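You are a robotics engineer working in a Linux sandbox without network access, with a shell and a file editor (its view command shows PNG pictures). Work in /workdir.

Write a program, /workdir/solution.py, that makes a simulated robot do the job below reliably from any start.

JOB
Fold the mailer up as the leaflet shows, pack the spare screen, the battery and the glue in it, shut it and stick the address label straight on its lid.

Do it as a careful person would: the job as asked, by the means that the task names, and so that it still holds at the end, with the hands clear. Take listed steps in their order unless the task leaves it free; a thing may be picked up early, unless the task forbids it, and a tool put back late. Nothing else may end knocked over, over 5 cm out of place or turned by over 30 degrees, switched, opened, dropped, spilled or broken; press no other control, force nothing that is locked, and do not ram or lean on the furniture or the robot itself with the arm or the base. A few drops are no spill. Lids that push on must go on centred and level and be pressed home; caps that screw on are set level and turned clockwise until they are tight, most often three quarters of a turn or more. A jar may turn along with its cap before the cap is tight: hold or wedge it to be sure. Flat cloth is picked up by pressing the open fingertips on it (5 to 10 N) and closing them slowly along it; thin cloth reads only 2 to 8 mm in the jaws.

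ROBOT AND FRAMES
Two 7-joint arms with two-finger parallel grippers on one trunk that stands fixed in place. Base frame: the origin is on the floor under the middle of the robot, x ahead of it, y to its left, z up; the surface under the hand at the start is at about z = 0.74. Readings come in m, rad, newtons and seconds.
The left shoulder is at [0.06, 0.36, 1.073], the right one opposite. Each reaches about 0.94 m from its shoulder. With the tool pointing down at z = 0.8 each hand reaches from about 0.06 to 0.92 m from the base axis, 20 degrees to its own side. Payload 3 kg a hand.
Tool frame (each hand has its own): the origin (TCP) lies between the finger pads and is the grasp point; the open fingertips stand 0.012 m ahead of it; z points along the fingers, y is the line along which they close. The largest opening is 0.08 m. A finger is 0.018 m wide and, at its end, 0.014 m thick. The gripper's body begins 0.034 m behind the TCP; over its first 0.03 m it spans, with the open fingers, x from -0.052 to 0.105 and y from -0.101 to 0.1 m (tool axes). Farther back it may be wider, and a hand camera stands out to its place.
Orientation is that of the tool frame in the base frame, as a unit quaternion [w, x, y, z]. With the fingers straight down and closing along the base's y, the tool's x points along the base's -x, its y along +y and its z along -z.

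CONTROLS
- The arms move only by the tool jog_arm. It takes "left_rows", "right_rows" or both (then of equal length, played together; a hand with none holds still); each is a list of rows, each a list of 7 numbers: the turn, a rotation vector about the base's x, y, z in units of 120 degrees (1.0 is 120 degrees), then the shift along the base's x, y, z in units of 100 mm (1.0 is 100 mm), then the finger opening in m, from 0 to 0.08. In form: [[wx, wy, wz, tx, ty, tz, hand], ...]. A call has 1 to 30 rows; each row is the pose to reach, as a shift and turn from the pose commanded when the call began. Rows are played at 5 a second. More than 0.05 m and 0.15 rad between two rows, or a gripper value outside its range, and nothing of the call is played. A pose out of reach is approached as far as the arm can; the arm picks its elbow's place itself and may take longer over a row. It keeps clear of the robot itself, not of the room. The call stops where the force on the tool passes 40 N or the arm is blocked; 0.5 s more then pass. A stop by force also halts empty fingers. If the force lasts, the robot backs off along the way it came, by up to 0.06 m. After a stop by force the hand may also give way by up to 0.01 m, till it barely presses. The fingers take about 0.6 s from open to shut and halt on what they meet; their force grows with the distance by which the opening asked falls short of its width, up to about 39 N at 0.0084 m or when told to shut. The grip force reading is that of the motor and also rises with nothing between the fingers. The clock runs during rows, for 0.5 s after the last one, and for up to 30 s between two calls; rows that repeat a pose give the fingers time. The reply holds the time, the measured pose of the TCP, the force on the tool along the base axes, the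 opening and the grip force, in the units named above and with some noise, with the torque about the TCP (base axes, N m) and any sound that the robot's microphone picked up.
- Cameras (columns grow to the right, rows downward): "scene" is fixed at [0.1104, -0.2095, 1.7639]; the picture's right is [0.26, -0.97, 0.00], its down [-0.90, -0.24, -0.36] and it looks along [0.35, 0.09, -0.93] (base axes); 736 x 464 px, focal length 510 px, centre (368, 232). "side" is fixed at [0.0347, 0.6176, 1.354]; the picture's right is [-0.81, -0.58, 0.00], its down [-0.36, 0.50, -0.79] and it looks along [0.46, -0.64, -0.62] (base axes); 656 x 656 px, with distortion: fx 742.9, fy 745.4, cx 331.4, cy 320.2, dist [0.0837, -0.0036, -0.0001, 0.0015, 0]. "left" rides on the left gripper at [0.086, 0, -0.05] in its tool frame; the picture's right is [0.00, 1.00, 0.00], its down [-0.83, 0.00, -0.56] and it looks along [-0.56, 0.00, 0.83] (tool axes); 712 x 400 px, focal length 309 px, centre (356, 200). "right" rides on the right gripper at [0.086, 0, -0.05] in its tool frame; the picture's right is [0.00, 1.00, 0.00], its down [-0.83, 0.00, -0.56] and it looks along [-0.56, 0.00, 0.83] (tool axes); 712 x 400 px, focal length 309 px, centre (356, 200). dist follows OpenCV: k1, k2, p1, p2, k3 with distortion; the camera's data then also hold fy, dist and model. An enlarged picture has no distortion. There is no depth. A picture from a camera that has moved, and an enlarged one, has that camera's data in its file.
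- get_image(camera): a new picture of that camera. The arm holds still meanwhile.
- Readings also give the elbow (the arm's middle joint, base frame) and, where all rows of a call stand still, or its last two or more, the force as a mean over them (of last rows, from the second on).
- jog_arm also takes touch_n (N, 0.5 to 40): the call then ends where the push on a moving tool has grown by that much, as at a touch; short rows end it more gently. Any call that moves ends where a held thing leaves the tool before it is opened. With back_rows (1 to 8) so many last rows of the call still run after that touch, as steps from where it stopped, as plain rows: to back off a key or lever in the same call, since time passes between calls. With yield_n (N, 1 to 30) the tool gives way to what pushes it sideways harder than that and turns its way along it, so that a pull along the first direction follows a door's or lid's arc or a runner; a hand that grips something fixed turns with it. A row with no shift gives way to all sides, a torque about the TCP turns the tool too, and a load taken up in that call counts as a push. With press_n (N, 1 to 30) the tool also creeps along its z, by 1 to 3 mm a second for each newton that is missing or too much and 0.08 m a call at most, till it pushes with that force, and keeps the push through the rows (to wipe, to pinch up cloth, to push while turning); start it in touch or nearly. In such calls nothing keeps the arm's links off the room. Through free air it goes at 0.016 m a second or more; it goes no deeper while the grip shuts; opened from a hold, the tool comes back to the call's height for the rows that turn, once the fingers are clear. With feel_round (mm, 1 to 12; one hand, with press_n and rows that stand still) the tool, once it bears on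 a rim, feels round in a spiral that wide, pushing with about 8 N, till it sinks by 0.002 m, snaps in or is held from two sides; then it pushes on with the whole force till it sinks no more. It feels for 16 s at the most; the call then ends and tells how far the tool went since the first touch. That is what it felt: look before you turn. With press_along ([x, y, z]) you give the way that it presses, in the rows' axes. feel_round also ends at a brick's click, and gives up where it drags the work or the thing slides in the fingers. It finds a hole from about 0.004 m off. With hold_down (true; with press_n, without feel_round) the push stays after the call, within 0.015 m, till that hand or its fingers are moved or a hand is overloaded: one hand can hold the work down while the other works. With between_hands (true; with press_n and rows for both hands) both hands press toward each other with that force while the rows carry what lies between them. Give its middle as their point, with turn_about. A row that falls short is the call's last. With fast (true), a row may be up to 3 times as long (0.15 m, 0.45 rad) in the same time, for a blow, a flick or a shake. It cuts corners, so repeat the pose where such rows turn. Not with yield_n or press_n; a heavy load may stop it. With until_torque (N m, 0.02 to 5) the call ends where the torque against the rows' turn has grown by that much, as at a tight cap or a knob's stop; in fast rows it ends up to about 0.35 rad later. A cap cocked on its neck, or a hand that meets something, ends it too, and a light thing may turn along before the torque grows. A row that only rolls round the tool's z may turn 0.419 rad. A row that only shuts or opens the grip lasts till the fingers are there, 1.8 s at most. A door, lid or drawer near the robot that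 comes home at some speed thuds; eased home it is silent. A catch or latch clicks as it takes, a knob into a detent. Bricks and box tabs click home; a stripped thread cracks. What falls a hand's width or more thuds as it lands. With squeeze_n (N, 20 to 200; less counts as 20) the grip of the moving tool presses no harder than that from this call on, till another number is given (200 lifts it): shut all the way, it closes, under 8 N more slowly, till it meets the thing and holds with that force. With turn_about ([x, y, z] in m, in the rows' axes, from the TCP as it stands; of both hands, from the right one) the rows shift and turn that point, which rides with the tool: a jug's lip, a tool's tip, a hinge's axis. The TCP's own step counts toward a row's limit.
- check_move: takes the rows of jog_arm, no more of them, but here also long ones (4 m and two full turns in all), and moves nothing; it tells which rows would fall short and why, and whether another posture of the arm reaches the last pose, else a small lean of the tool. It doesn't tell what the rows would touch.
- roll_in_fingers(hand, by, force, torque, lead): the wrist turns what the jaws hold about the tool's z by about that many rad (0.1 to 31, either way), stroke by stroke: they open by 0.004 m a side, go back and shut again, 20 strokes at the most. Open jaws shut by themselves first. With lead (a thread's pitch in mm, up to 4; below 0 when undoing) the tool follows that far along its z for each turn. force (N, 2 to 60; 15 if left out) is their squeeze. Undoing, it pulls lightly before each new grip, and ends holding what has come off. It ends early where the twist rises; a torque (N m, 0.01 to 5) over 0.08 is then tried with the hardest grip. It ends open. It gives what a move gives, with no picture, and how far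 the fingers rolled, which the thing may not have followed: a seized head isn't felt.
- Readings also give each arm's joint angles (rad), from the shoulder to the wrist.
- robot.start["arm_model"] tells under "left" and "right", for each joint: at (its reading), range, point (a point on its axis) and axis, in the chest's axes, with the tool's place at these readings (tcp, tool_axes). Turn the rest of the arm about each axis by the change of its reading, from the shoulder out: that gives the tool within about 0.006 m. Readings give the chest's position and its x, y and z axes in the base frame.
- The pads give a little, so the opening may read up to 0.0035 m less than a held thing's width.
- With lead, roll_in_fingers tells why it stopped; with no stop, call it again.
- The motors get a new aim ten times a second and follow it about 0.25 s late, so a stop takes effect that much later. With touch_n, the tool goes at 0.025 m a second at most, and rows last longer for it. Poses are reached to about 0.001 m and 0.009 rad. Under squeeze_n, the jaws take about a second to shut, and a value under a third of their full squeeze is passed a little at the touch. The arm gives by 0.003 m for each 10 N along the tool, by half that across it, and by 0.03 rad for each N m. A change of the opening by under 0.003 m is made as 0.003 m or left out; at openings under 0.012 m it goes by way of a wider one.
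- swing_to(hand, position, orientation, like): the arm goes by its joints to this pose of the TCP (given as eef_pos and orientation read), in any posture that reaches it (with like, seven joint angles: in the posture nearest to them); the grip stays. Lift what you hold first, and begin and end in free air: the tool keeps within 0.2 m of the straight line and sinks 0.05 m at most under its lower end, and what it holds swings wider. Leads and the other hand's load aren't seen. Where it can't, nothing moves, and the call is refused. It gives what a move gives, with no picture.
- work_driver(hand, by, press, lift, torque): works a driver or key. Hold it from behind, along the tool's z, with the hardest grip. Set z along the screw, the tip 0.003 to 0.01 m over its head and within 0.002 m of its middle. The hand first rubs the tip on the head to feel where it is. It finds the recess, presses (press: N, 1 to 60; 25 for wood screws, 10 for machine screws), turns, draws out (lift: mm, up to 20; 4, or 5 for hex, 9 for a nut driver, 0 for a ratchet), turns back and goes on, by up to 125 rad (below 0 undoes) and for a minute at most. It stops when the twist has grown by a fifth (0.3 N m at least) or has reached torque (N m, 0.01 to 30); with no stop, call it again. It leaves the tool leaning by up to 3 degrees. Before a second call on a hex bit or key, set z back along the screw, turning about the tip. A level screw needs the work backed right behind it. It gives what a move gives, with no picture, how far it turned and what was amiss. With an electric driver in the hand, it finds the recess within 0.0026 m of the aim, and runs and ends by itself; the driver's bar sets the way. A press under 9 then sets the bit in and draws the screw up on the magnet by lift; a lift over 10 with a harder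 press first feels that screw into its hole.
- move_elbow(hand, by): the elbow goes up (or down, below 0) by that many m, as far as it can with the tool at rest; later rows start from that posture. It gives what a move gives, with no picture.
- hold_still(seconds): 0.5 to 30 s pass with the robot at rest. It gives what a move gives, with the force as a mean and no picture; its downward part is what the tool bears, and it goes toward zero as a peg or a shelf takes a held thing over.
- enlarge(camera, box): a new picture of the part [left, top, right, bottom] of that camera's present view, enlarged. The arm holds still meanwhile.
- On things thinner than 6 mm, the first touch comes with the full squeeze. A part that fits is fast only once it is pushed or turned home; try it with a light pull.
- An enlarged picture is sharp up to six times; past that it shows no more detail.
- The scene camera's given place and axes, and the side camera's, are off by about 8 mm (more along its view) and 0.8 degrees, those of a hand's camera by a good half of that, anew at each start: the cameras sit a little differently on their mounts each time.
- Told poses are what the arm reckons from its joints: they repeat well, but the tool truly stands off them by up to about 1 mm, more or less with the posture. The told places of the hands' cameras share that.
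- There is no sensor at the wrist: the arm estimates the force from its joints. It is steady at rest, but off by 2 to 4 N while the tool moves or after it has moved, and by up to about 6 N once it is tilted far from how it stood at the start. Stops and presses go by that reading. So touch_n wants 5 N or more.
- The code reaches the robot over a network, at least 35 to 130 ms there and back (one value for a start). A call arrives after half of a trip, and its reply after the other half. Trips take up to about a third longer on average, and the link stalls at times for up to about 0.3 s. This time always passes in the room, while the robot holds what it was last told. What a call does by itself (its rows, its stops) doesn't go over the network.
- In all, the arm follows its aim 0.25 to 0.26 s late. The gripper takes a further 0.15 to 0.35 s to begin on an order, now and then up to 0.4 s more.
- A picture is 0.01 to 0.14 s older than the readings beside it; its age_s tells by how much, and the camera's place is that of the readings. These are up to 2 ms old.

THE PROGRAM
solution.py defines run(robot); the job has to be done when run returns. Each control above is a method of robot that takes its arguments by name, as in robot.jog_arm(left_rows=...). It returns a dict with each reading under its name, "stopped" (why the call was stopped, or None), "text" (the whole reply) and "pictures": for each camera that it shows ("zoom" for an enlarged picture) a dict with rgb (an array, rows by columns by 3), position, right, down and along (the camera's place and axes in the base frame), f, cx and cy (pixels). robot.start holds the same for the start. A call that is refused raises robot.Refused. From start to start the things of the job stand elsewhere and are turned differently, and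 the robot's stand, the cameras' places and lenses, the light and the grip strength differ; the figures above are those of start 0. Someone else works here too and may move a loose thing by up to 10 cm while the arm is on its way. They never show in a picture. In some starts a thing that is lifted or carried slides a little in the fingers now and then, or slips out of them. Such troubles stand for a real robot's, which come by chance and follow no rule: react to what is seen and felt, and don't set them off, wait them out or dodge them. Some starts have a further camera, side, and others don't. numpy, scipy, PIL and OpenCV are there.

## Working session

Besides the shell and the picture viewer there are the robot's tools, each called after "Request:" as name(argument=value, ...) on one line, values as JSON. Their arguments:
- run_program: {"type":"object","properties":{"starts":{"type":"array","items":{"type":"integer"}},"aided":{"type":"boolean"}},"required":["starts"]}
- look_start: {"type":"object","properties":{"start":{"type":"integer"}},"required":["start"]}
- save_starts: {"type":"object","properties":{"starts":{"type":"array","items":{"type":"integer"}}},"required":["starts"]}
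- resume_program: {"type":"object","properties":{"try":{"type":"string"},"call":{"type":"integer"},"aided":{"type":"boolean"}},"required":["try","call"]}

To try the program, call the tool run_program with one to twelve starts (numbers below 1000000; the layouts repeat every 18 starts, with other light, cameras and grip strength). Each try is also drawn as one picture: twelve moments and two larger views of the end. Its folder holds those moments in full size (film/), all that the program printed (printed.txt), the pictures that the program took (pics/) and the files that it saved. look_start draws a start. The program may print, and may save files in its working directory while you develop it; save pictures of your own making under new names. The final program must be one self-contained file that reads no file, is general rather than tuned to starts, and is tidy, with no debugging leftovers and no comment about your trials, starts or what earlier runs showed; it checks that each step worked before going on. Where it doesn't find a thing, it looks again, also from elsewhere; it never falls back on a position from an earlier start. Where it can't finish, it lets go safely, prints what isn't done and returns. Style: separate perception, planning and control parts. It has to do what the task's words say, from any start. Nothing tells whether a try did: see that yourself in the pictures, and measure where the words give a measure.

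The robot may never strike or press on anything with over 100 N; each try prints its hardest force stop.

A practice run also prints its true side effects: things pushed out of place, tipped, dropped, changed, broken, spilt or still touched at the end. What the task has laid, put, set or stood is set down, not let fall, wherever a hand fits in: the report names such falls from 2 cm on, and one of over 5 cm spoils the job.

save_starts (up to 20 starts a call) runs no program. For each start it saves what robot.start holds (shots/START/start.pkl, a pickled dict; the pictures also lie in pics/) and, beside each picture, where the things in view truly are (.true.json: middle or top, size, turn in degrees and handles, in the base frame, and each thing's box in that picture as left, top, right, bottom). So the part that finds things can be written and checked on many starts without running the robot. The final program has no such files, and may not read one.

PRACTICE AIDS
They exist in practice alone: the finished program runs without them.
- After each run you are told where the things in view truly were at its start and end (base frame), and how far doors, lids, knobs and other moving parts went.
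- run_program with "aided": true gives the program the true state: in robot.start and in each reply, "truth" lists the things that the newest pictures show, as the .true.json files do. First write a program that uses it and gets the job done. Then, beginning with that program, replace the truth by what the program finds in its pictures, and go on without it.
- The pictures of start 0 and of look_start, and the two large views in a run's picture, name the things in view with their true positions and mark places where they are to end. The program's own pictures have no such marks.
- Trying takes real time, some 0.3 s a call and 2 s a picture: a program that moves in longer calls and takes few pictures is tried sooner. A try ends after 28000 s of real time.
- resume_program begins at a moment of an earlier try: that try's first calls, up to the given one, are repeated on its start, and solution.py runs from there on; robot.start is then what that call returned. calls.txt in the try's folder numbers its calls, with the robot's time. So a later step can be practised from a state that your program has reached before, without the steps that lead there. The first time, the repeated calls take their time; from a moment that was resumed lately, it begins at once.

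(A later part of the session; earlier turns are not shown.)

View /tmp/m.png

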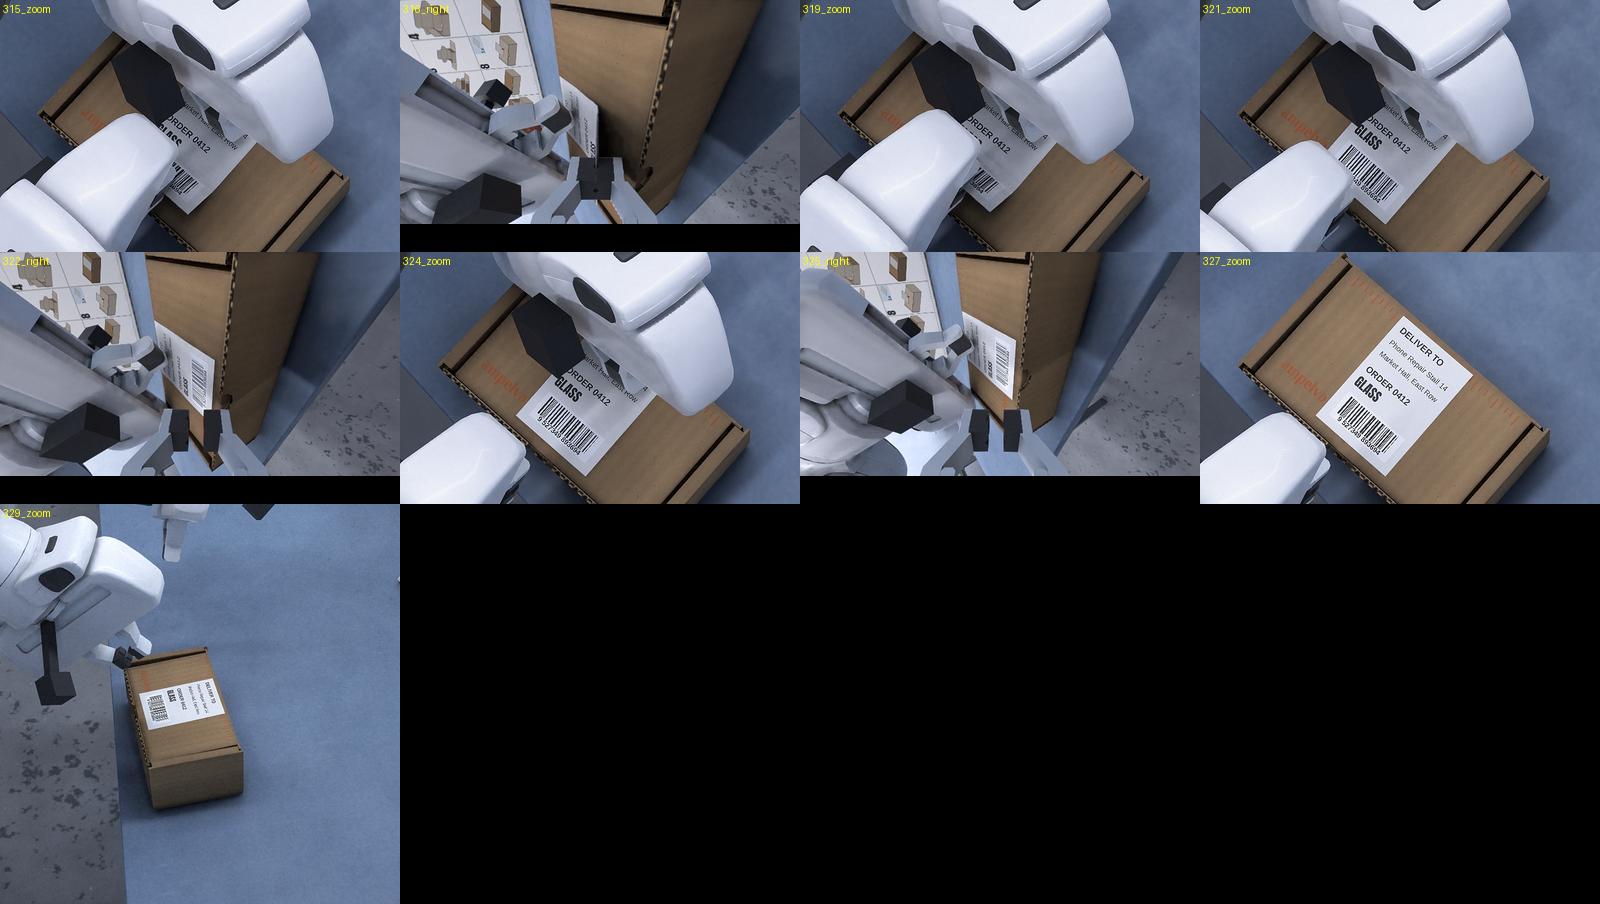

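```bash
cd /workdir; ls runs | head -34 | tr '\n' ' '; for f in e1 e2 e3; do echo "== $f"; cat dev/$f.py | cut -c1-200; done; for r in runs/00[1-5]*; do echo $r; cat $r/log.txt $r/printed.txt 2>/dev/null | cut -c1-170 | head -14; done
```

```text
002_start13 003_start0 004_start1 005_start1 006_start1 007_start1 008_start1 009_start1 010_start1 011_start1 012_start1 013_start1 014_start1 015_start1 016_start1 017_start1 018_start1 019_start8 020_start8 021_start8 022_start8 023_start8 024_start8 025_start8 026_start8 027_start8 028_start8 029_start8 030_start14 031_start14 032_start14 033_start14 034_start14 035_start14 == e1
def run(robot):
    g=Rig(robot); g.cams=robot.start['pictures']
    side=g.cams['side']; print(side['position'],side['along'])
    T=truth(robot.start); m=T['mailer']; c=np.array(m['centre']); M=rz(np.radians(m['yaw']))
    # right hand over the blank, camera straight down
    D=frame([0,0,-1],y=[0,1,0])
    g.play({'left':g.line('left',([0.45,0.25,1.1],D)),'right':g.line('right',([0.3,-0.5,1.1],D))}); g.show()
    g.zoom('scene',c+M@[0,0.075,0],0.45)
    for q in ([-0.12,-0.03,0],[0.12,-0.03,0],[-0.07,0.17,0],[0.07,0.17,0]):
        g.zoom('scene',c+M@q,0.2)
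    # left hand seen from the side camera
    P=np.array([0.45,0.22,1.0])
    v=unit(P-side['position'])
    hz=unit(np.cross(v,[0,0,1])); dn=np.cross(v,hz)
    print(v,hz,dn)
    for R,op in ((frame(dn,x=-v),0.08),(frame(dn,x=-v),0.0),(frame(dn,y=v if v[1]>0 else -v),0.0)):
        g.go('left',(P,R,op),(P,R,op),(P,R,op),(P,R,op)); g.show(); print(g.pose('left'))
        g.zoom('side',P-0.06*dn,0.3); g.zoom('side',P-0.015*dn,0.11)
== e2
def run(robot):
    g=Rig(robot); g.cams=robot.start['pictures']
    T=truth(robot.start); m=T['mailer']; c=np.array(m['centre']); c[2]=0.74; M=rz(np.radians(m['yaw']))
    W=lambda x,y,z: c+M@np.array([x,y,z])/1000
    ex,ey=M[:,0],M[:,1]
    RL=frame([0,0,-1],x=-ex); RR=frame([0,0,-1],x=-ey)
    g.play({'left':g.line('left',(W(-40,0,150),RL,0),(W(-40,0,25),)),'right':g.line('right',(W(250,25,200),RR,0),(W(250,25,25),))}); g.show()
    g.go('left',(W(-40,0,11),),step=0.002); g.show('left press'); 
    g.go('right',(W(245,25,12.8),),step=0.003); g.show()
    for x in (240,238,237,236):
        g.go('right',(W(x,25,12.8),),step=0.002); g.show(f'x {x}')
    # arc about the outer wall crease
    for a in (2,4,7,10,15,20):
        r=222-88.4; A=np.radians(a)
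        g.go('right',(W(88.4+r*np.cos(A)+14,25,12.8+r*np.sin(A)),),step=0.004); g.show(f'a {a}')
    g.zoom('side',W(200,25,40),0.15)
== e3
def run(robot):
    g=Rig(robot); g.cams=robot.start['pictures']
    T=truth(robot.start); m=T['mailer']; c=np.array(m['centre']); c[2]=0.74; M=rz(np.radians(m['yaw']))
    W=lambda x,y,z: c+M@np.array([x,y,z])/1000
    ex,ey,ez=M.T
    RL=frame([0,0,-1],y=ey,x=None) if False else frame([0,0,-1],x=-ex)
    def pad(r,z,tau,op=0.08,y=20):
        t=np.radians(tau); zz=-np.sin(t)*ex-np.cos(t)*ez; u=np.cos(t)*ex-np.sin(t)*ez
        return (W(r,y,z)-0.012*zz-op/2*u, frame(zz,x=-ey), op)
    g.play({'left':g.line('left',(W(-40,0,150),RL,0),(W(-40,0,25),)),'right':g.line('right',pad(235,150,5),pad(235,15,5))}); g.show()
    g.go('left',(W(-40,0,10),),step=0.003); g.show('left press'); 
    g.go('right',pad(230,1.7,5),step=0.003); g.show()
    for x in (226,224,223,222):
        g.go('right',pad(x,1.7,5),step=0.002); g.show(f'x {x}')
    for a in (2,4,7,10,15,20,25):
        r=222-88.4; A=np.radians(a)
        g.go('right',pad(88.4+r*np.cos(A),1.7+r*np.sin(A),5),step=0.004); g.show(f'a {a}')
    g.zoom('side',W(200,25,40),0.2)
    g.go('right',pad(235,60,5),step=0.004); g.show(f'rel')
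    g.zoom('side',W(200,25,40),0.2)
runs/002_start13
/workdir/runs/002_start13 ['.link', 'solution.py', 'printed.txt', 'pics'] ['Refused', 'start']
[{'name': 'mailer', 'centre': [0.496, 0.03, 0.741], 'size': [0.176, 0.098, 0.003], 'yaw': 63.0, 'tilt': 0, 'foot_top_z': [0.74, 0.743]}, {'name': 'spare screen', 'centre'
{'stopped': None, 'text': '3.68 times; it has an f, cx and cy of its own', '3.68 times; it has an f, cx and cy of its own': '', 'truth': [{'name': 'mailer', 'centre': [0.
{'position': array([0.108 , 0.1563, 2.1388]), 'right': array([-0.4171, -0.9088,  0.    ]), 'down': array([-0.8687,  0.3987, -0.2941]), 'along': array([ 0.2673, -0.1227, -
{'stopped': None, 'text': "time_s: 1.1\nleft_eef_pos: [0.5479, 0.4038, 1.0037]\nleft_orientation: [0.0, 0.0, 1.0, 0.0]\nleft_contact_force: [1.0, -1.7, 1.3]\nleft_wrist_t
{'stopped': None, 'text': 'left hand would fall short: row 2 (row 2: the arm is stretched; short by 0.597 m and 0.0 rad; no clear posture reaches the last pose from here)
{'stopped': None, 'text': 'taken', 'taken': '', 'truth': [{'name': 'mailer', 'centre': [0.496, 0.03, 0.741], 'size': [0.176, 0.098, 0.003], 'yaw': 63.0, 'tilt': 0, 'foot_
runs/003_start0
[0.0347 0.6176 1.354 ] [ 0.4565 -0.6417 -0.6163]
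#1 t=2.4  | l err [ 0.2 -0.9 -0.5] 0.0 F [ 0.3 -1.   2.1] g 0.0799 | r err [-0.1  0.  -0.4] 0.3 F [-0.4  1.7 -0.9] g 0.0799
[ 0.6151 -0.5889 -0.5243] [-0.6915 -0.7223  0.    ] [-0.3787  0.3626 -0.8515]
#7 t=6.0  | l err [ 0.1 -0.4 -0.2] 0.4 F [-2.  -3.6 -0.2] g 0.0799 | r err [-0.6 -0.4 -0.4] 0.0 F [-2.5  0.5 -0.2] g 0.0799
(array([0.4501, 0.2196, 0.9998]), array([[-0.6139,  0.6922, -0.3795],
       [ 0.5935,  0.7216,  0.3564],
       [ 0.5206, -0.0064, -0.8538]]))
#10 t=8.5  | l err [ 0.2 -0.2  0. ] 0.2 F [-2.1 -2.3 -1. ] g 0.0 | r err [-0.5 -0.2 -0.4] 0.1 F [-2.3  0.6 -0.7] g 0.0799
(array([0.4502, 0.2198, 1.    ]), array([[-0.6129,  0.6923, -0.3809],
       [ 0.5896,  0.7216,  0.3628],
       [ 0.526 , -0.0022, -0.8505]]))
#13 t=12.5  | l err [ 0.  -0.1  0. ] 0.3 F [-0.5 -3.  -0.1] g 0.0 | r err [-0.5 -0.2 -0.4] 0.1 F [-2.4  1.5 -2.3] g 0.0799
(array([0.45  , 0.2199, 1.    ]), array([[-0.6953, -0.6133, -0.3747],
       [-0.7187,  0.5914,  0.3657],
runs/004_start1
#1 t=4.4  | l err [-0.1 -0.2  0.2] 0.2 F [ 0.7  0.3 -0.7] g 0.0 | r err [-0.2 -0.6  0.2] 0.2 F [ 0.1 -0.4  0.4] g 0.0
STOPPED 2 stopped in row 8 (left hand): the force on the tool changed by as much as was asked; the commanded pose now lies on the row's line, as far along as the tool got
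#2 t=6.5 left touch | l err [0. 0. 0.] 0.0 F [1.7 0.6 0.2] g 0.0 | r err [-0.1 -0.7  0.2] 0.2 F [ 0.2 -0.4  0.2] g 0.0
     > stopped in row 8 (left hand): the force on the tool changed by as much as was asked; the commanded pose now lies on the row's line, as far along as the tool got
[ 0.4952 -0.0308  0.7552]
STOPPED 3 stopped in row 9 (right hand): the force on the tool changed by as much as was asked; the commanded pose now lies on the row's line, as far along as the tool go
#3 t=8.9 right touch | l err [0.  0.  0.1] 0.0 F [1.7 0.4 0.5] g 0.0 | r err [0. 0. 0.] 0.0 F [ 0.2 -0.8  3. ] g 0.0
     > stopped in row 9 (right hand): the force on the tool changed by as much as was asked; the commanded pose now lies on the row's line, as far along as the tool got
[ 0.4384 -0.3164  0.7523]
#4 t=9.7  | l err [0.1 0.  0. ] 0.0 F [1.8 0.4 0.5] g 0.0 | r err [ 0.6 -0.4 -0.4] 0.0 F [-0.1  0.3  0.9] g 0.0
#5 t=10.4  | l err [0.  0.  0.1] 0.0 F [1.7 0.4 0.5] g 0.0 | r err [ 0.5 -0.4  0. ] 0.0 F [0.4 0.4 0.9] g 0.0
#6 t=11.8 x 242 | l err [0.1 0.  0. ] 0.0 F [1.8 0.5 0.5] g 0.0 | r err [ 0.6 -0.6 -0.2] 0.0 F [0.1 0.3 0.6] g 0.0
box [0.484, -0.069, 0.741] -106.0 tilt 0 back wall 0, front wall 0, left back ear 0, left front ear 0, left outer wall 0, left wall top -0, right back ear 0, right inner 
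#7 t=12.6 x 241 | l err [0.1 0.  0. ] 0.0 F [1.8 0.4 0.6] g 0.0 | r err [ 0.5 -0.5 -0.2] 0.0 F [0.  0.2 0.4] g 0.0
runs/005_start1
#1 t=4.4  | l e0.3/0.2 F1,0,-1 | r e0.7/0.2 F0,-0,0 | box [0.484, -0.069, 0.741] -106.0 tilt 0 
#2 t=6.4 left press | l e4.2/0.1 F-0,3,8 | r e0.7/0.2 F0,-0,0 | box [0.484, -0.069, 0.741] -106.0 tilt 0 
#3 t=8.0  | l e4.2/0.1 F-0,3,9 | r e0.5/0.2 F1,-0,2 | box [0.484, -0.069, 0.741] -106.0 tilt 0 
#4 t=9.1 x 240 | l e4.2/0.1 F-0,3,9 | r e0.7/0.2 F-0,-1,1 | box [0.484, -0.069, 0.741] -106.0 tilt 0 
#5 t=9.9 x 238 | l e4.2/0.1 F-0,2,9 | r e0.3/0.2 F1,-1,1 | box [0.484, -0.069, 0.741] -106.0 tilt 0 
#6 t=10.7 x 237 | l e4.2/0.1 F-0,3,9 | r e0.5/0.2 F2,-1,1 | box [0.484, -0.069, 0.741] -106.0 tilt 0 
#7 t=11.5 x 236 | l e4.2/0.1 F-0,3,9 | r e0.7/0.2 F0,-3,1 | box [0.484, -0.069, 0.741] -106.0 tilt 0 
#8 t=12.5 a 2 | l e4.2/0.1 F-0,3,9 | r e0.5/0.2 F2,-3,0 | box [0.485, -0.069, 0.741] -106.0 tilt 0 Row=1
#9 t=13.5 a 4 | l e4.2/0.1 F0,2,8 | r e0.5/0.3 F1,-3,-1 | box [0.485, -0.069, 0.741] -106.0 tilt 0 Riw=1 Row=3 Rtop=1
#10 t=14.4 a 7 | l e4.2/0.1 F-0,2,9 | r e0.8/0.2 F1,1,-0 | box [0.484, -0.069, 0.741] -106.0 tilt 0 Riw=1 Rtop=1
#11 t=15.4 a 10 | l e4.2/0.1 F0,3,9 | r e0.3/0.2 F0,-0,-0 | box [0.485, -0.069, 0.741] -106.0 tilt 0 Riw=1 Rtop=1
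#12 t=16.6 a 15 | l e4.2/0.1 F0,2,8 | r e0.7/0.2 F1,-0,-0 | box [0.485, -0.069, 0.741] -106.0 tilt 0 Riw=1 Rtop=1
#13 t=17.8 a 20 | l e4.2/0.1 F0,2,8 | r e0.5/0.2 F1,-2,-1 | box [0.485, -0.069, 0.741] -106.0 tilt 0 Riw=1 Rtop=1
```

```bash
cd /workdir; grep -l "220.5" dev/*.py; cat dev/y0.py dev/y1.py | cut -c1-220
```

```text
dev/e4.py
def main(robot):
    g=X(robot,14); W=g.W
    def f(tag):
        p,R=g.pose('left'); print(tag,'t',g.last['time_s'],'F',g.force('left').round(0),'e',((p-g.cmd['left'][0])*1000).round(1),'rot',np.degrees(Rot.from_matrix(R@g.cmd['left'][1].T).as_rotvec()).round(1),(g.last['stopp
    g.mv(left=[g.up('left',60)],right=[g.up('right',60)])
    g.mv(right=[jaw(W,250,0,200,0,80)])
    for a in (0,25):
      for mode in ('plain','down'):
        hold=lambda z: nose(W,-35,13,z+17*sin(a),a,60,out=EY,camera=-1)
        g.mv(left=[hold(60),hold(6)])
        if mode=='plain': g.mv(left=[hold(-5)],step=0.003,soft=True)
        else: g.play({'left':[hold(6)]*8},press_n=24,hold_down=True,press_along=[0,0,-1])
        f((a,mode))
        for n in (1,3,10,25):
            g.play({'right':[jaw(W,250+10*(k%2),0,200,0,80) for k in range(n)]}); f(n)
        g.wait(5); f('wait')
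        g.sync('left'); g.mv(left=[hold(30)]); f('up')
def main(robot):
    g=X(robot,14); W=g.W; X0=25
    Fr=lambda y,z,a=2.5,op=80,x=X0: jaw(W,x,y,z,a,op,out=-EY,cam=EX)
    stop=lambda y,z: nose(W,0,y,z,0,60,out=EY,camera=-1)
    g.mv(left=[g.up('left',60)],right=[g.up('right',60)])
    g.mv(right=[Fr(-125,130,20)]); g.mv(left=[stop(270,130)])
    g.mv(left=[stop(270,6)],right=[Fr(-121,8)]); g.mv(left=[stop(270,-4)],step=0.003); g.tell('ready')
    g.mv(right=[Fr(-117.5,0.7),Fr(-103,0.7)],step=0.003); g.tell('preload')
    tilt=lambda z: np.degrees(np.arcsin((3.5-z)/(80 if z<3.5 else 93)))
    def af(t,pre):
        z=0.5+(64-pre)*sin(t); return Fr(-49+3-(67-pre)*cos(t),z,max(-14,tilt(z)))
    g.mv(right=[af(t,10) for t in (3,7,11,16,21,26,31,36,41,46,52)]); g.tell('lifted')
    g.mv(right=[af(*q) for q in ((45,2),(33,-3),(20,-6))]+[Fr(-120,8,20)],step=0.02); g.tell('released')
    def arc(th,a=20):
        c=spot({'F':th},'F',0,-113,0)+V(0,3,0); t=max(th,90-a); return Fr(c[1]+11*cos(t),max(6,c[2]-11*sin(t)),a)
    t0=g.A['F']
    for a,b in ((t0-3,35),(35,50),(50,70),(70,90),(90,120),(120,141)):
        g.mv(right=[arc(t) for t in np.arange(a,b,7)]+[arc(b)],step=0.02); g.tell(b)
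    g.wait(15)
    g.mv(right=[arc(t) for t in np.arange(132,60,-7)]); g.tell('released')
    g.mv(right=[g.up('right',60)],left=[g.up('left',90)]); g.tell('done'); g.view((0,70,40),0.55)
```

```bash
cd /workdir; ls; ls dev; cat dev/lib0.py
```

```text
__pycache__
dev
geo.py
last.sh
mk.sh
mont.py
off.py
pics
rect.py
runs
shots
solution.py
start0
survey.py
tab.py
e1.py
e10.py
e11.py
e12.py
e13.py
e14.py
e15.py
e16.py
e17.py
e18.py
e2.py
e3.py
e4.py
e5.py
e6.py
e7.py
e8.py
e9.py
lib0.py
model.py
w1.py
w10.py
w11.py
w12.py
w13.py
w14.py
w2.py
w3.py
w4.py
w5.py
w6.py
w7.py
w8.py
w9.py
x1.py
x2.py
x3.py
x4.py
x5.py
y0.py
y1.py
y2.py
z1.py
z2.py
z3.py
z4.py
z5.py
z6.py
z7.py
z8.py
z9.py
import numpy as np, time, pickle, os
from scipy.spatial.transform import Rotation as Rot
from PIL import Image
np.set_printoptions(precision=4, suppress=True, linewidth=200)
HANDS=('left','right')
_log=open('log.txt','w',buffering=1)
import builtins
def print(*a,**k): builtins.print(*a,**k,file=_log)
SHORT={'front wall':'F','back wall':'B','lid':'LID','tuck flap':'T'}
for _s in ('left','right'):
    for _n,_k in (('front ear','fe'),('back ear','be'),('outer wall','ow'),('wall top','top'),('inner wall','iw'),('lid wing','wing')): SHORT[_s+' '+_n]=_s[0].upper()+_k
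def unit(v):
    v=np.asarray(v,float); return v/np.linalg.norm(v)
def rotv(v): return Rot.from_rotvec(v).as_matrix()
def rz(a): return rotv([0,0,a])
def frame(z,y=None,x=None):
    z=unit(z)
    if y is not None:
        y=np.asarray(y,float); y=unit(y-z*(y@z)); x=np.cross(y,z)
    else:
        x=np.asarray(x,float); x=unit(x-z*(x@z)); y=np.cross(z,x)
    return np.c_[x,y,z]
def qmat(q): return Rot.from_quat([q[1],q[2],q[3],q[0]]).as_matrix()
class Rig:
    def __init__(s,robot):
        s.robot=robot; s.last=robot.start; s.n=0; s.cmd={}
        s.note(robot.hold_still(seconds=0.7))
        for h in HANDS: s.sync(h); s.cmd[h][2]=min(0.08,max(0,s.last[h+'_opening']))
    def note(s,r):
        s.n+=1
        if 'left_eef_pos' in r: s.last=r
        s.reply=r
        return r
    def pose(s,h): return np.array(s.last[h+'_eef_pos']),qmat(s.last[h+'_orientation'])
    def force(s,h): return np.array(s.last[h+'_contact_force'])
    def sync(s,h):
        p,R=s.pose(h); s.cmd[h]=[p,R,s.cmd[h][2] if h in s.cmd else 0.08]
    def rows(s,h,path):
        p0,R0,_=s.cmd[h]
        return [[*map(float,Rot.from_matrix(R@R0.T).as_rotvec()/np.radians(120)),*map(float,(p-p0)/0.1),float(g)] for p,R,g in path]
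    def play(s,paths,**kw):
        n=max(len(p) for p in paths.values())
        paths={h:list(p)+[p[-1]]*(n-len(p)) for h,p in paths.items()}
        for i in range(0,n,30):
            r=s.note(s.robot.jog_arm(**{h+'_rows':s.rows(h,p[i:i+30]) for h,p in paths.items()},**kw))
            for h,p in paths.items(): s.cmd[h]=list(p[i:i+30][-1])
            if r['stopped']:
                print('STOP',s.n,r['stopped'])
                for h in paths: s.sync(h)
                return r
        return r
    def line(s,h,*wps,step=0.04,turn=0.13):
        out=[];cur=s.cmd[h]
        for w in wps:
            p=cur[0] if w[0] is None else np.asarray(w[0],float); R=cur[1] if len(w)<2 or w[1] is None else w[1]; g=cur[2] if len(w)<3 or w[2] is None else w[2]
            st=w[3] if len(w)>3 else step
            rv=Rot.from_matrix(R@cur[1].T).as_rotvec()
            n=max(1,int(np.ceil(max(np.linalg.norm(p-cur[0])/st,np.linalg.norm(rv)/turn)-1e-9)))
            out+=[(cur[0]+(p-cur[0])*k/n,rotv(rv*k/n)@cur[1],g) for k in range(1,n+1)]
            cur=[p,R,g]
        return out
    def go(s,h,*wps,step=0.04,**kw): return s.play({h:s.line(h,*wps,step=step)},**kw)
    def free(s,h):
        want=list(s.cmd[h]); p,R=s.pose(h)
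        if np.linalg.norm(p-want[0])>0.0015 or np.linalg.norm(Rot.from_matrix(R@want[1].T).as_rotvec())>0.012:
            s.sync(h); s.go(h,want)
    def show(s,tag=''):
        t=f'#{s.n} t={s.last["time_s"]} {tag}'
        for h in HANDS:
            p,R=s.pose(h)
            t+=f' | {h[0]} e{np.linalg.norm(p-s.cmd[h][0])*1000:.1f}/{np.degrees(np.linalg.norm(Rot.from_matrix(R@s.cmd[h][1].T).as_rotvec())):.1f} F'+','.join(f'{f:.0f}' for f in s.force(h))
        print(t,'|',angles(s.last))
        base=('time_s','left_','right_','chest','left joints allow','right joints allow')
        for l in s.last['text'].split('\n'):
            if not l.startswith(base+('stops so far',)): print('     >',l[:150])
    def pic(s,cam): return s.note(s.robot.get_image(camera=cam))['pictures'][cam]
    def zoom(s,cam,P,size):
        c=s.cams[cam]
        d=np.asarray(P)-c['position']; z=d@c['along']
        u=c['cx']+c['f']*(d@c['right'])/z; v=c['cy']+c['f']*(d@c['down'])/z
        H,W=c['rgb'].shape[:2]; hh=c['f']*size/z/2; hw=hh*W/H
        u=np.clip(u,hw,W-hw); v=np.clip(v,hh,H-hh)
        return s.note(s.robot.enlarge(camera=cam,box=[int(u-hw),int(v-hh),int(u+hw),int(v+hh)]))['pictures']['zoom']
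def truth(r): return {t['name']:t for t in r.get('truth',[])}
def angles(r):
    T=truth(r)
    m=T.get('mailer')
    return (f"box {m['centre']} {m['yaw']} tilt {m['tilt']} " if m else '')+' '.join(f"{SHORT[n[7:]]}={t['now']:.0f}" for n,t in sorted(T.items()) if 'now' in t and abs(t['now'])>0.5)
class Abort(Exception): pass
class Work:
    """mm frame on the table, optionally mirrored in x"""
    def __init__(s,c,yaw,mx=1):
        s.c=np.array([c[0],c[1],0.74]); s.yaw=yaw; s.M=rz(yaw)@np.diag([mx,1,1.])
    def side(s,mx): return Work(s.c,s.yaw,mx)
    def pt(s,*v): return s.c+s.M@np.array(v,float)/1000
    def dir(s,*v): return s.M@np.array(v,float)
    def local(s,p): return s.M.T@(np.asarray(p)-s.c)*1000
    def pose(s,tip,up,cam,op,off=(0,0,0)):
        """tip: fingertip-plane centre (mm), up: from tips to wrist, cam: camera side; op in mm"""
        R=frame(-s.dir(*up),x=s.dir(*cam))
        return (s.pt(*(np.asarray(tip,float)+off))-0.012*R[:,2],R,op/1000)
sin=lambda a: np.sin(np.radians(a)); cos=lambda a: np.cos(np.radians(a))
def V(*v): return np.array(v,float)
EX,EY,EZ=np.eye(3)
def lean(d,a): return EZ*cos(a)+unit(d)*sin(a)
class X(Rig):
    def __init__(s,robot,start):
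        super().__init__(robot); s0=pickle.load(open(f'/workdir/shots/{start}/start.pkl','rb')); s.cams=s0['pictures']; s.arms=s0['arm_model']; s.A={}; s.m={'centre':[0.446,0.078,0.741],'yaw':-84,'tilt':0}; s.seen(s.last); s.locate()
    def seen(s,r):
        for n,t in truth(r).items():
            if 'now' in t: s.A[SHORT[n[7:]]]=t['now']
            if n=='mailer': s.m=t
        T={SHORT[n[7:]]:t for n,t in truth(r).items() if 'now' in t}
        for par,kids in (('F',('Lfe','Rfe')),('B',('Lbe','Rbe','LID','Lwing','Rwing','T'))):
            kids=[k for k in kids if k in T]
            if par not in T and kids and hasattr(s,'m') and s.m['tilt']<2:
                Wm=Work(s.m['centre'],np.radians(s.m['yaw'])); best=[]
                for a in np.arange(-5,145,1.0):
                    Fm=frames({**s.A,par:a}); e=0
                    for k in kids:
                        P=np.array(PANELS[k][3]); c=V(*(P.min(0)+P.max(0))/2,1.5); e+=np.sum((Fm[k][0]@c+Fm[k][1]-Wm.local(T[k]['centre']))**2)
                    best.append((e,a))
                s.A[par]=min(best)[1]
    def note(s,r):
        super().note(r)
        if hasattr(s,'A'): s.seen(r)
        for l in r['text'].split('\n'):
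            if not l.startswith(('time_s','left_','right_','chest','left joints allow','right joints allow','stops so far','stopped in')) and l.strip() and not r.get('pictures'): print('     >',l[:170])
        return r
    def locate(s):
        s.W=Work(s.m['centre'],np.radians(s.m['yaw'])); return s.W
    def mv(s,left=None,right=None,step=0.04,soft=False,**kw):
        P={h:s.line(h,*w,step=step) for h,w in (('left',left),('right',right)) if w}
        r=s.play(P,**kw)
        for _ in range(4):
            if not (r['stopped'] and 'left the tool' in r['stopped']): break
            r=s.play({h:s.line(h,p[-1],step=step) for h,p in P.items()},**kw)
        if 'out of reach' in r['text'] or (r['stopped'] and not soft and 'touch_n' not in kw):
            s.tell('ABORT'); s.view(); raise Abort()
        for h in P:
            if np.linalg.norm(s.force(h))<4.5 and np.linalg.norm(s.pose(h)[0]-s.cmd[h][0])>0.0035: print('resync',h); s.sync(h)
        return r
    def up(s,h,dz): return (s.cmd[h][0]+[0,0,dz/1000],)
    def wait(s,t): s.note(s.robot.hold_still(seconds=t))
    def tell(s,tag=''):
        t=f'#{s.n} {tag}'
        for h in HANDS:
            p,R=s.pose(h); e=s.W.M.T@(p-s.cmd[h][0])*1000
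            if np.linalg.norm(e)>1.5 or np.linalg.norm(s.force(h))>4: t+=f' |{h[0]} e'+','.join(f'{f:.0f}' for f in e)+' F'+','.join(f'{f:.0f}' for f in s.W.M.T@s.force(h))
        d=s.W.local(s.m['centre'])
        print(t,f"|box {d[0]:.0f},{d[1]:.0f},{d[2]:.0f} y{s.m['yaw']:.0f} t{s.m['tilt']}",' '.join(f'{k}={v:.0f}' for k,v in s.changed().items()),s.touching())
    def changed(s):
        if not hasattr(s,'told'): s.told={}
        c={k:v for k,v in s.A.items() if abs(v-s.told.get(k,0))>1.5}; s.told.update(c); return c
    def need(s,**k):
        if any(s.A.get(n,0)<v for n,v in k.items()): print('FAILED',k); s.view(); raise Abort()
    def touching(s):
        Wm=Work(s.m['centre'],np.radians(s.m['yaw'])); P={h:(*s.pose(h),s.last[h+'_opening']) for h in HANDS}
        t=[(h[0],near(clearance(Wm,P[h],s.A),2)) for h in HANDS]+[('hands',near(hand_gap(Wm,P['left'],P['right']),8)),('arms',near(arm_gap(s.arms,s.last),45).split(' ')[0])]
        return ' '.join(f'[{a} {b}]' for a,b in t if b).replace('finger/','')
    def view(s,P=(0,30,60),size=0.45,cam='side'): s.zoom(cam,s.W.pt(*P),size)
def run(robot):
    try: main(robot)
    except Abort: pass
def jaw(S,x,y,z,a,op,finger='outer',edge='pad',out=EX,cam=-EY):
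    """closing along `out`, leaning outward by a; (x,y,z) is the lower edge of one finger"""
    up=lean(out,a); u=unit(out)*cos(a)-EZ*sin(a)
    d=(op/2+(13.3 if edge=='back' else 0))*(1 if finger=='outer' else -1)
    return S.pose(V(x,y,z)-u*d,up,cam,op)
def nose(S,x,y,z,a,op=0,out=EX,camera=1):
    """fingers side by side, leaning outward by a; (x,y,z) is the tips' inward edge; camera outward (1) or inward (-1)"""
    u=unit(out)*cos(a)-EZ*sin(a)
    return S.pose(V(x,y,z)+u*8.5,lean(out,a),u*camera,op)
```

```bash
cd /workdir; cat dev/model.py
```

```text
# ---- blank and hand model (mm, mailer frame)
def _rect(x0,x1,y0,y1): return [(x0,y0),(x1,y0),(x1,y1),(x0,y1)]
PANELS={'base':(None,None,None,_rect(-88,88,-49,49)),
 'F':('base',(0,-49),(-1,0),_rect(-86.5,86.5,-113,-49)),
 'B':('base',(0,49),(1,0),_rect(-86.5,86.5,49,114)),
 'LID':('B',(0,114),(1,0),_rect(-78.5,78.5,114,208.5)),
 'T':('LID',(0,208.5),(1,0),[(-73,208.5),(73,208.5),(73,248),(67,261),(52,267.5),(-52,267.5),(-67,261),(-73,248)])}
_EAR=[(85,52.6),(126,52.6),(130,57),(130,97),(106,112),(85,113)]
for _k,_s in (('L',-1),('R',1)):
    _m=lambda P,sy=1:[(x*_s,y*sy) for x,y in P]
    PANELS[_k+'ow']=('base',(88.4*_s,0),(0,-_s),_m(_rect(88.4,153.1,-50.5,50.5)))
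    PANELS[_k+'top']=(_k+'ow',(153.1*_s,0),(0,-_s),_m(_rect(153.1,160.1,-47.5,47.5)))
    PANELS[_k+'iw']=(_k+'top',(160.1*_s,0),(0,-_s),_m([(160.1,-47),(222.5,-43),(222.5,-9.5),(225.5,-9.5),(225.5,9.5),(222.5,9.5),(222.5,43),(160.1,47)]))
    PANELS[_k+'fe']=('F',(85*_s,0),(0,-_s),_m(_EAR,-1))
    PANELS[_k+'be']=('B',(85*_s,0),(0,-_s),_m(_EAR))
    PANELS[_k+'wing']=('LID',(77*_s,0),(0,-_s),_m([(77,118),(90,120),(105,129),(120,142),(134,158),(134,184),(77,204)]))
def _cloud(P,d=4.0):
    import cv2
    P=np.array(P,float); out=[]
    for a,b in zip(P,np.roll(P,-1,0)):
        n=int(np.linalg.norm(b-a)/2)+1; out+=[a+(b-a)*k/n for k in range(n)]
    C=P.astype('f4').reshape(-1,1,2)
    out+=[(x,y) for x in np.arange(P[:,0].min(),P[:,0].max(),d) for y in np.arange(P[:,1].min(),P[:,1].max(),d) if cv2.pointPolygonTest(C,(float(x),float(y)),False)>0]
    out=np.array(out); return np.c_[out,np.full(len(out),1.5)]
CLOUD={k:_cloud(v[3]) for k,v in PANELS.items()}
def frames(A):
    T={'base':(np.eye(3),np.zeros(3))}
    for k,(par,p,ax,_) in PANELS.items():
        if par:
            R=rotv(np.radians(A.get(k,0))*V(*ax,0)); p=V(*p,1.5); Rp,tp=T[par]
            T[k]=(Rp@R,Rp@(p-R@p)+tp)
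    return T
def spot(A,k,x,y,z=1.5):
    R,t=frames(A)[k]; return R@V(x,y,z)+t
def _box(q,lo,hi):
    d=np.maximum(lo-q,q-hi); return np.linalg.norm(np.maximum(d,0),axis=1)+np.minimum(d.max(1),0)
def hand_sdf(q,op):
    """q: (x, y, height above the tips) in tool axes"""
    x,y,h=q.T; o=np.ones(len(q)); ay=np.abs(y); S=np.c_[x,ay,h]
    w=15+9*np.clip((h-46)/70,0,1)
    return {'finger':_box(S,np.c_[-9*o,op/2*o,0*o],np.c_[9*o,op/2+np.clip(13.3+0.334*h,13.3,26),48*o]),
      'slab':_box(S,np.c_[-w,-o*100,46*o],np.c_[w,100*o,116*o]),
      'box':_box(S,V(-52,-25,52),V(-20,25,92)),
      'cam':np.minimum(_box(S,V(73,-22,57),V(105,22,92)),_box(S,V(20,-22,78),V(90,22,100))),
      'wrist':_box(np.c_[np.hypot(x,y),h],V(-55,116),V(55,260))}
def local_pose(W,p,R):
    """tips centre (mm) and tool axes in the work frame"""
    return W.local(p+0.012*R[:,2]),W.M.T@R
def clearance(W,pose,A):
    tip,R=local_pose(W,pose[0],pose[1]); out={}
    for k,(Rk,t) in frames(A).items():
        q=(CLOUD[k]@Rk.T+t-tip)@R*V(1,1,-1)
        for part,d in hand_sdf(q,pose[2]*1000).items(): out[part,k]=d.min()-1.5
    for part,P in hand_pts(pose[2]*1000).items(): out[part,'table']=((P*V(1,1,-1))@R.T+tip)[:,2].min()
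    return out
_HP={}
def hand_pts(op):
    op=round(op)
    if op not in _HP:
        def grid(lo,hi):
            G=np.stack(np.meshgrid(*[np.linspace(a,b,max(2,int((b-a)/9)+2)) for a,b in zip(lo,hi)]),-1).reshape(-1,3)
            return G[((G==lo)|(G==hi)).any(1)]
        f=grid(V(-9,0,0),V(9,13.3,46)); f[:,1]=op/2+f[:,1]/13.3*np.clip(13.3+0.334*f[:,2],13.3,26)
        s=grid(V(-15,-100,46),V(15,100,116)); s[:,0]*=1+0.6*(s[:,2]-46)/70
        _HP[op]={'finger':np.r_[f,f*V(1,-1,1)],'slab':s,'box':grid(V(-52,-25,52),V(-20,25,92)),'cam':grid(V(73,-22,57),V(105,22,92)),
          'wrist':np.array([(55*cos(a),55*sin(a),h) for a in range(0,360,15) for h in range(116,261,12)])}
    return _HP[op]
def hand_gap(W,a,b):
    ta,Ra=local_pose(W,a[0],a[1]); tb,Rb=local_pose(W,b[0],b[1]); out={}
    for part,P in hand_pts(a[2]*1000).items():
        q=((P*V(1,1,-1))@Ra.T+ta-tb)@Rb*V(1,1,-1)
        for other,d in hand_sdf(q,b[2]*1000).items(): out[part,other]=d.min()
    return out
def near(D,lim=4,fingers=True):
    return ' '.join(f'{a}/{b}:{d:.0f}' for (a,b),d in sorted(D.items(),key=lambda t:t[1]) if d<lim and (fingers or a!='finger'))
def arm_balls(model,q,side):
    R=np.eye(3); t=np.zeros(3); P=[]; Ax=[]
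    for p,a,d in zip(np.array(model['point']),np.array(model['axis']),np.array(q)-model['at']):
        P.append(R@p+t); Ax.append(R@a); Rj=rotv(a*d); t=t+R@(p-Rj@p); R=R@Rj
    tcp=R@np.array(model['tcp'])+t; up=unit(P[6]-tcp); w=P[5]; f=Ax[4]*np.sign(Ax[4]@(P[3]-w)); s=-Ax[5]*side
    caps={'elbow':(P[3]-Ax[3]*0.06,P[3]+Ax[3]*0.06,0.06),'fore':(w+f*0.36,w+f*0.2,0.06),'blade':(w+f*0.2+s*0.06,w+s*0.085,0.042),
          'l6':(w+s*0.05,w-s*0.0,0.055),'l7':(tcp+up*0.11,tcp+up*0.25,0.047)}
    out={k:(np.linspace(a,b,9),r) for k,(a,b,r) in caps.items()}
    y=R@np.array(model['tool_axes'])[1]
    out['hand']=(np.linspace(tcp+up*0.07-y*0.075,tcp+up*0.07+y*0.075,9),0.03)
    return out
def arm_gap(models,r):
    a,b=(arm_balls(models[h],r[h+'_joint angles'],s) for h,s in (('left',1),('right',-1)))
    return {(i,j):1000*(np.linalg.norm(A[:,None]-B,axis=2).min()-ra-rb) for i,(A,ra) in a.items() for j,(B,rb) in b.items() if not i==j=='hand'}
def touch_gap(W,pose,A,k):
    tip,R=local_pose(W,pose[0],pose[1]); Rk,t=frames(A)[k]
    return hand_sdf((CLOUD[k]@Rk.T+t-tip)@R*V(1,1,-1),pose[2]*1000)['finger'].min()-1.5
def corner(S,p,up,cam,op,fy,fx):
    """the tips' point (fx toward the camera, fy along EZ x cam) at p"""
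    up=unit(up); c=unit(cam-up*(up@cam)); return S.pose(V(*p)-c*fx-np.cross(up,c)*fy,up,c,op)
def az(a): return V(cos(a),sin(a),0)
def back_ear(S,A,th,r=36,back=0):
    p=spot({**A,'Rbe':th},'Rbe',85+r,49+15,-back)
    return corner(S,p,lean(EX,30),EX,80,40,-8.5)
def back_ear2(S,x,y,z): return corner(S,(x,y,z),V(0.4,-0.55,1),az(-90),0,-13.3,0)
BACK2=((140,45,30),(125,35,30),(112,26,31),(100,21,33),(86,19,35),(73,21,37),(65,25,38))
def front_ear(S,A,th,r=36,back=0):
    z=np.interp(th,(15,55,120),(19,25,33))
    p=spot({**A,'Rfe':th},'Rfe',85+r,-49-z,-back)
    return corner(S,p,V(0.4,-0.33,1),-EY,0,-13.3,np.interp(th,(80,100),(-8.5,8.5)))
def pushed(W,pose,A,k,lo=0):
    for th in range(int(lo),150,2):
        if contact(W,pose,{**A,k:th},k)[0]>=0: return th
def contact(W,pose,A,k):
    tip,R=local_pose(W,pose[0],pose[1]); Rk,t=frames(A)[k]
    d=hand_sdf((CLOUD[k]@Rk.T+t-tip)@R*V(1,1,-1),pose[2]*1000)['finger']-1.5; i=d.argmin()
    return d[i].round(),(np.abs(CLOUD[k][i,:2])-(85,49)).round()
def claw(S,x,z,a,op,t=0,Y=-12,finger='outer',edge='pad'):
    """jaw across a side wall, leaning outward by a and toward the front by t"""
    Rx=rotv(np.radians(t)*EX); up=Rx@lean(EX,a); u=Rx@V(cos(a),0,-sin(a))
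    d=(op/2+(13.3 if edge=='back' else 0))*(1 if finger=='outer' else -1)
    return S.pose(V(x,Y,z)-u*d,up,Rx@-EY,op)
TRAY=dict(F=89.5,B=89.5,T=15,Lfe=90,Rfe=90,Lbe=90,Rbe=90,Row=90,Rtop=90,Riw=90,Low=90,Ltop=90,Liw=90)
def wall_hold(S,z,op): return S.pose((85,-20,z),V(0,-0.2,1),-EY,op)
def tuck_pinch(S,lid,tuck,op,r=35,lift=0):
    A={'B':90,'LID':lid,'T':tuck}; Rk=frames(A)['T'][0]
    return S.pose(spot(A,'T',40,208.5+r+lift),Rk@(EY*cos(38)+EX*sin(38)),EX,op)
def against(S,A,key,x,y,up,cam,op=0,side=-1,back=0,fx=0,fy=0):
    """the finger brought along the panel's normal to touch it; side -1 is the outer face"""
    n=frames(A)[key][0][:,2]*side; p=spot(A,key,x,y)+n*60
    for _ in range(12):
        d=touch_gap(S,corner(S,p,up,cam,op,fy,fx),A,key); p=p-n*d
        if abs(d)<0.1: break
    return corner(S,p+n*back,up,cam,op,fy,fx)
def wing_push(S,lid,th,a=62,d=40,s=57,back=0):
    A={'B':90,'LID':lid,'Rwing':th}; Rk=frames(A)['LID'][0]
    up=Rk@lean(EX,a); cam=Rk@V(-cos(a),0,sin(a))
    return against(S,A,'Rwing',77+d,114+s,up,cam,back=back)
def shift(S,P,*d): return (P[0]+S.dir(*d)/1000,P[1],P[2])
def place(W,size,floor,yc,r,p,off,depth,op,xc=0):
    Rm=rotv(np.radians(r)*EX)@rotv(np.radians(p)*EY); hs=np.array(size)/2
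    c=V(xc,yc,floor+0.5+np.abs(Rm[2])@hs)
    return W.pose(c+Rm@V(-off,0,hs[2]-depth),Rm[:,2],-Rm[:,0],op)
def rim_hold(S,d,a=42): return S.pose(V(90,0,68)-lean(EX,a)*d,lean(EX,a),EX,60)
def shut_pose(W,lam,tau,op=50,r0=43,x=-5,back=0):
    A={'B':90,'LID':lam,'T':tau}
    if lam+tau<90: p=spot(A,'T',x,208.5+r0,-back)+V(0,13.3,0)
    else: p=spot(A,'T',x,208.5+r0-13.3,-back)
    return W.pose(p+V(0,op/2,0),EZ,-EX,op)
```

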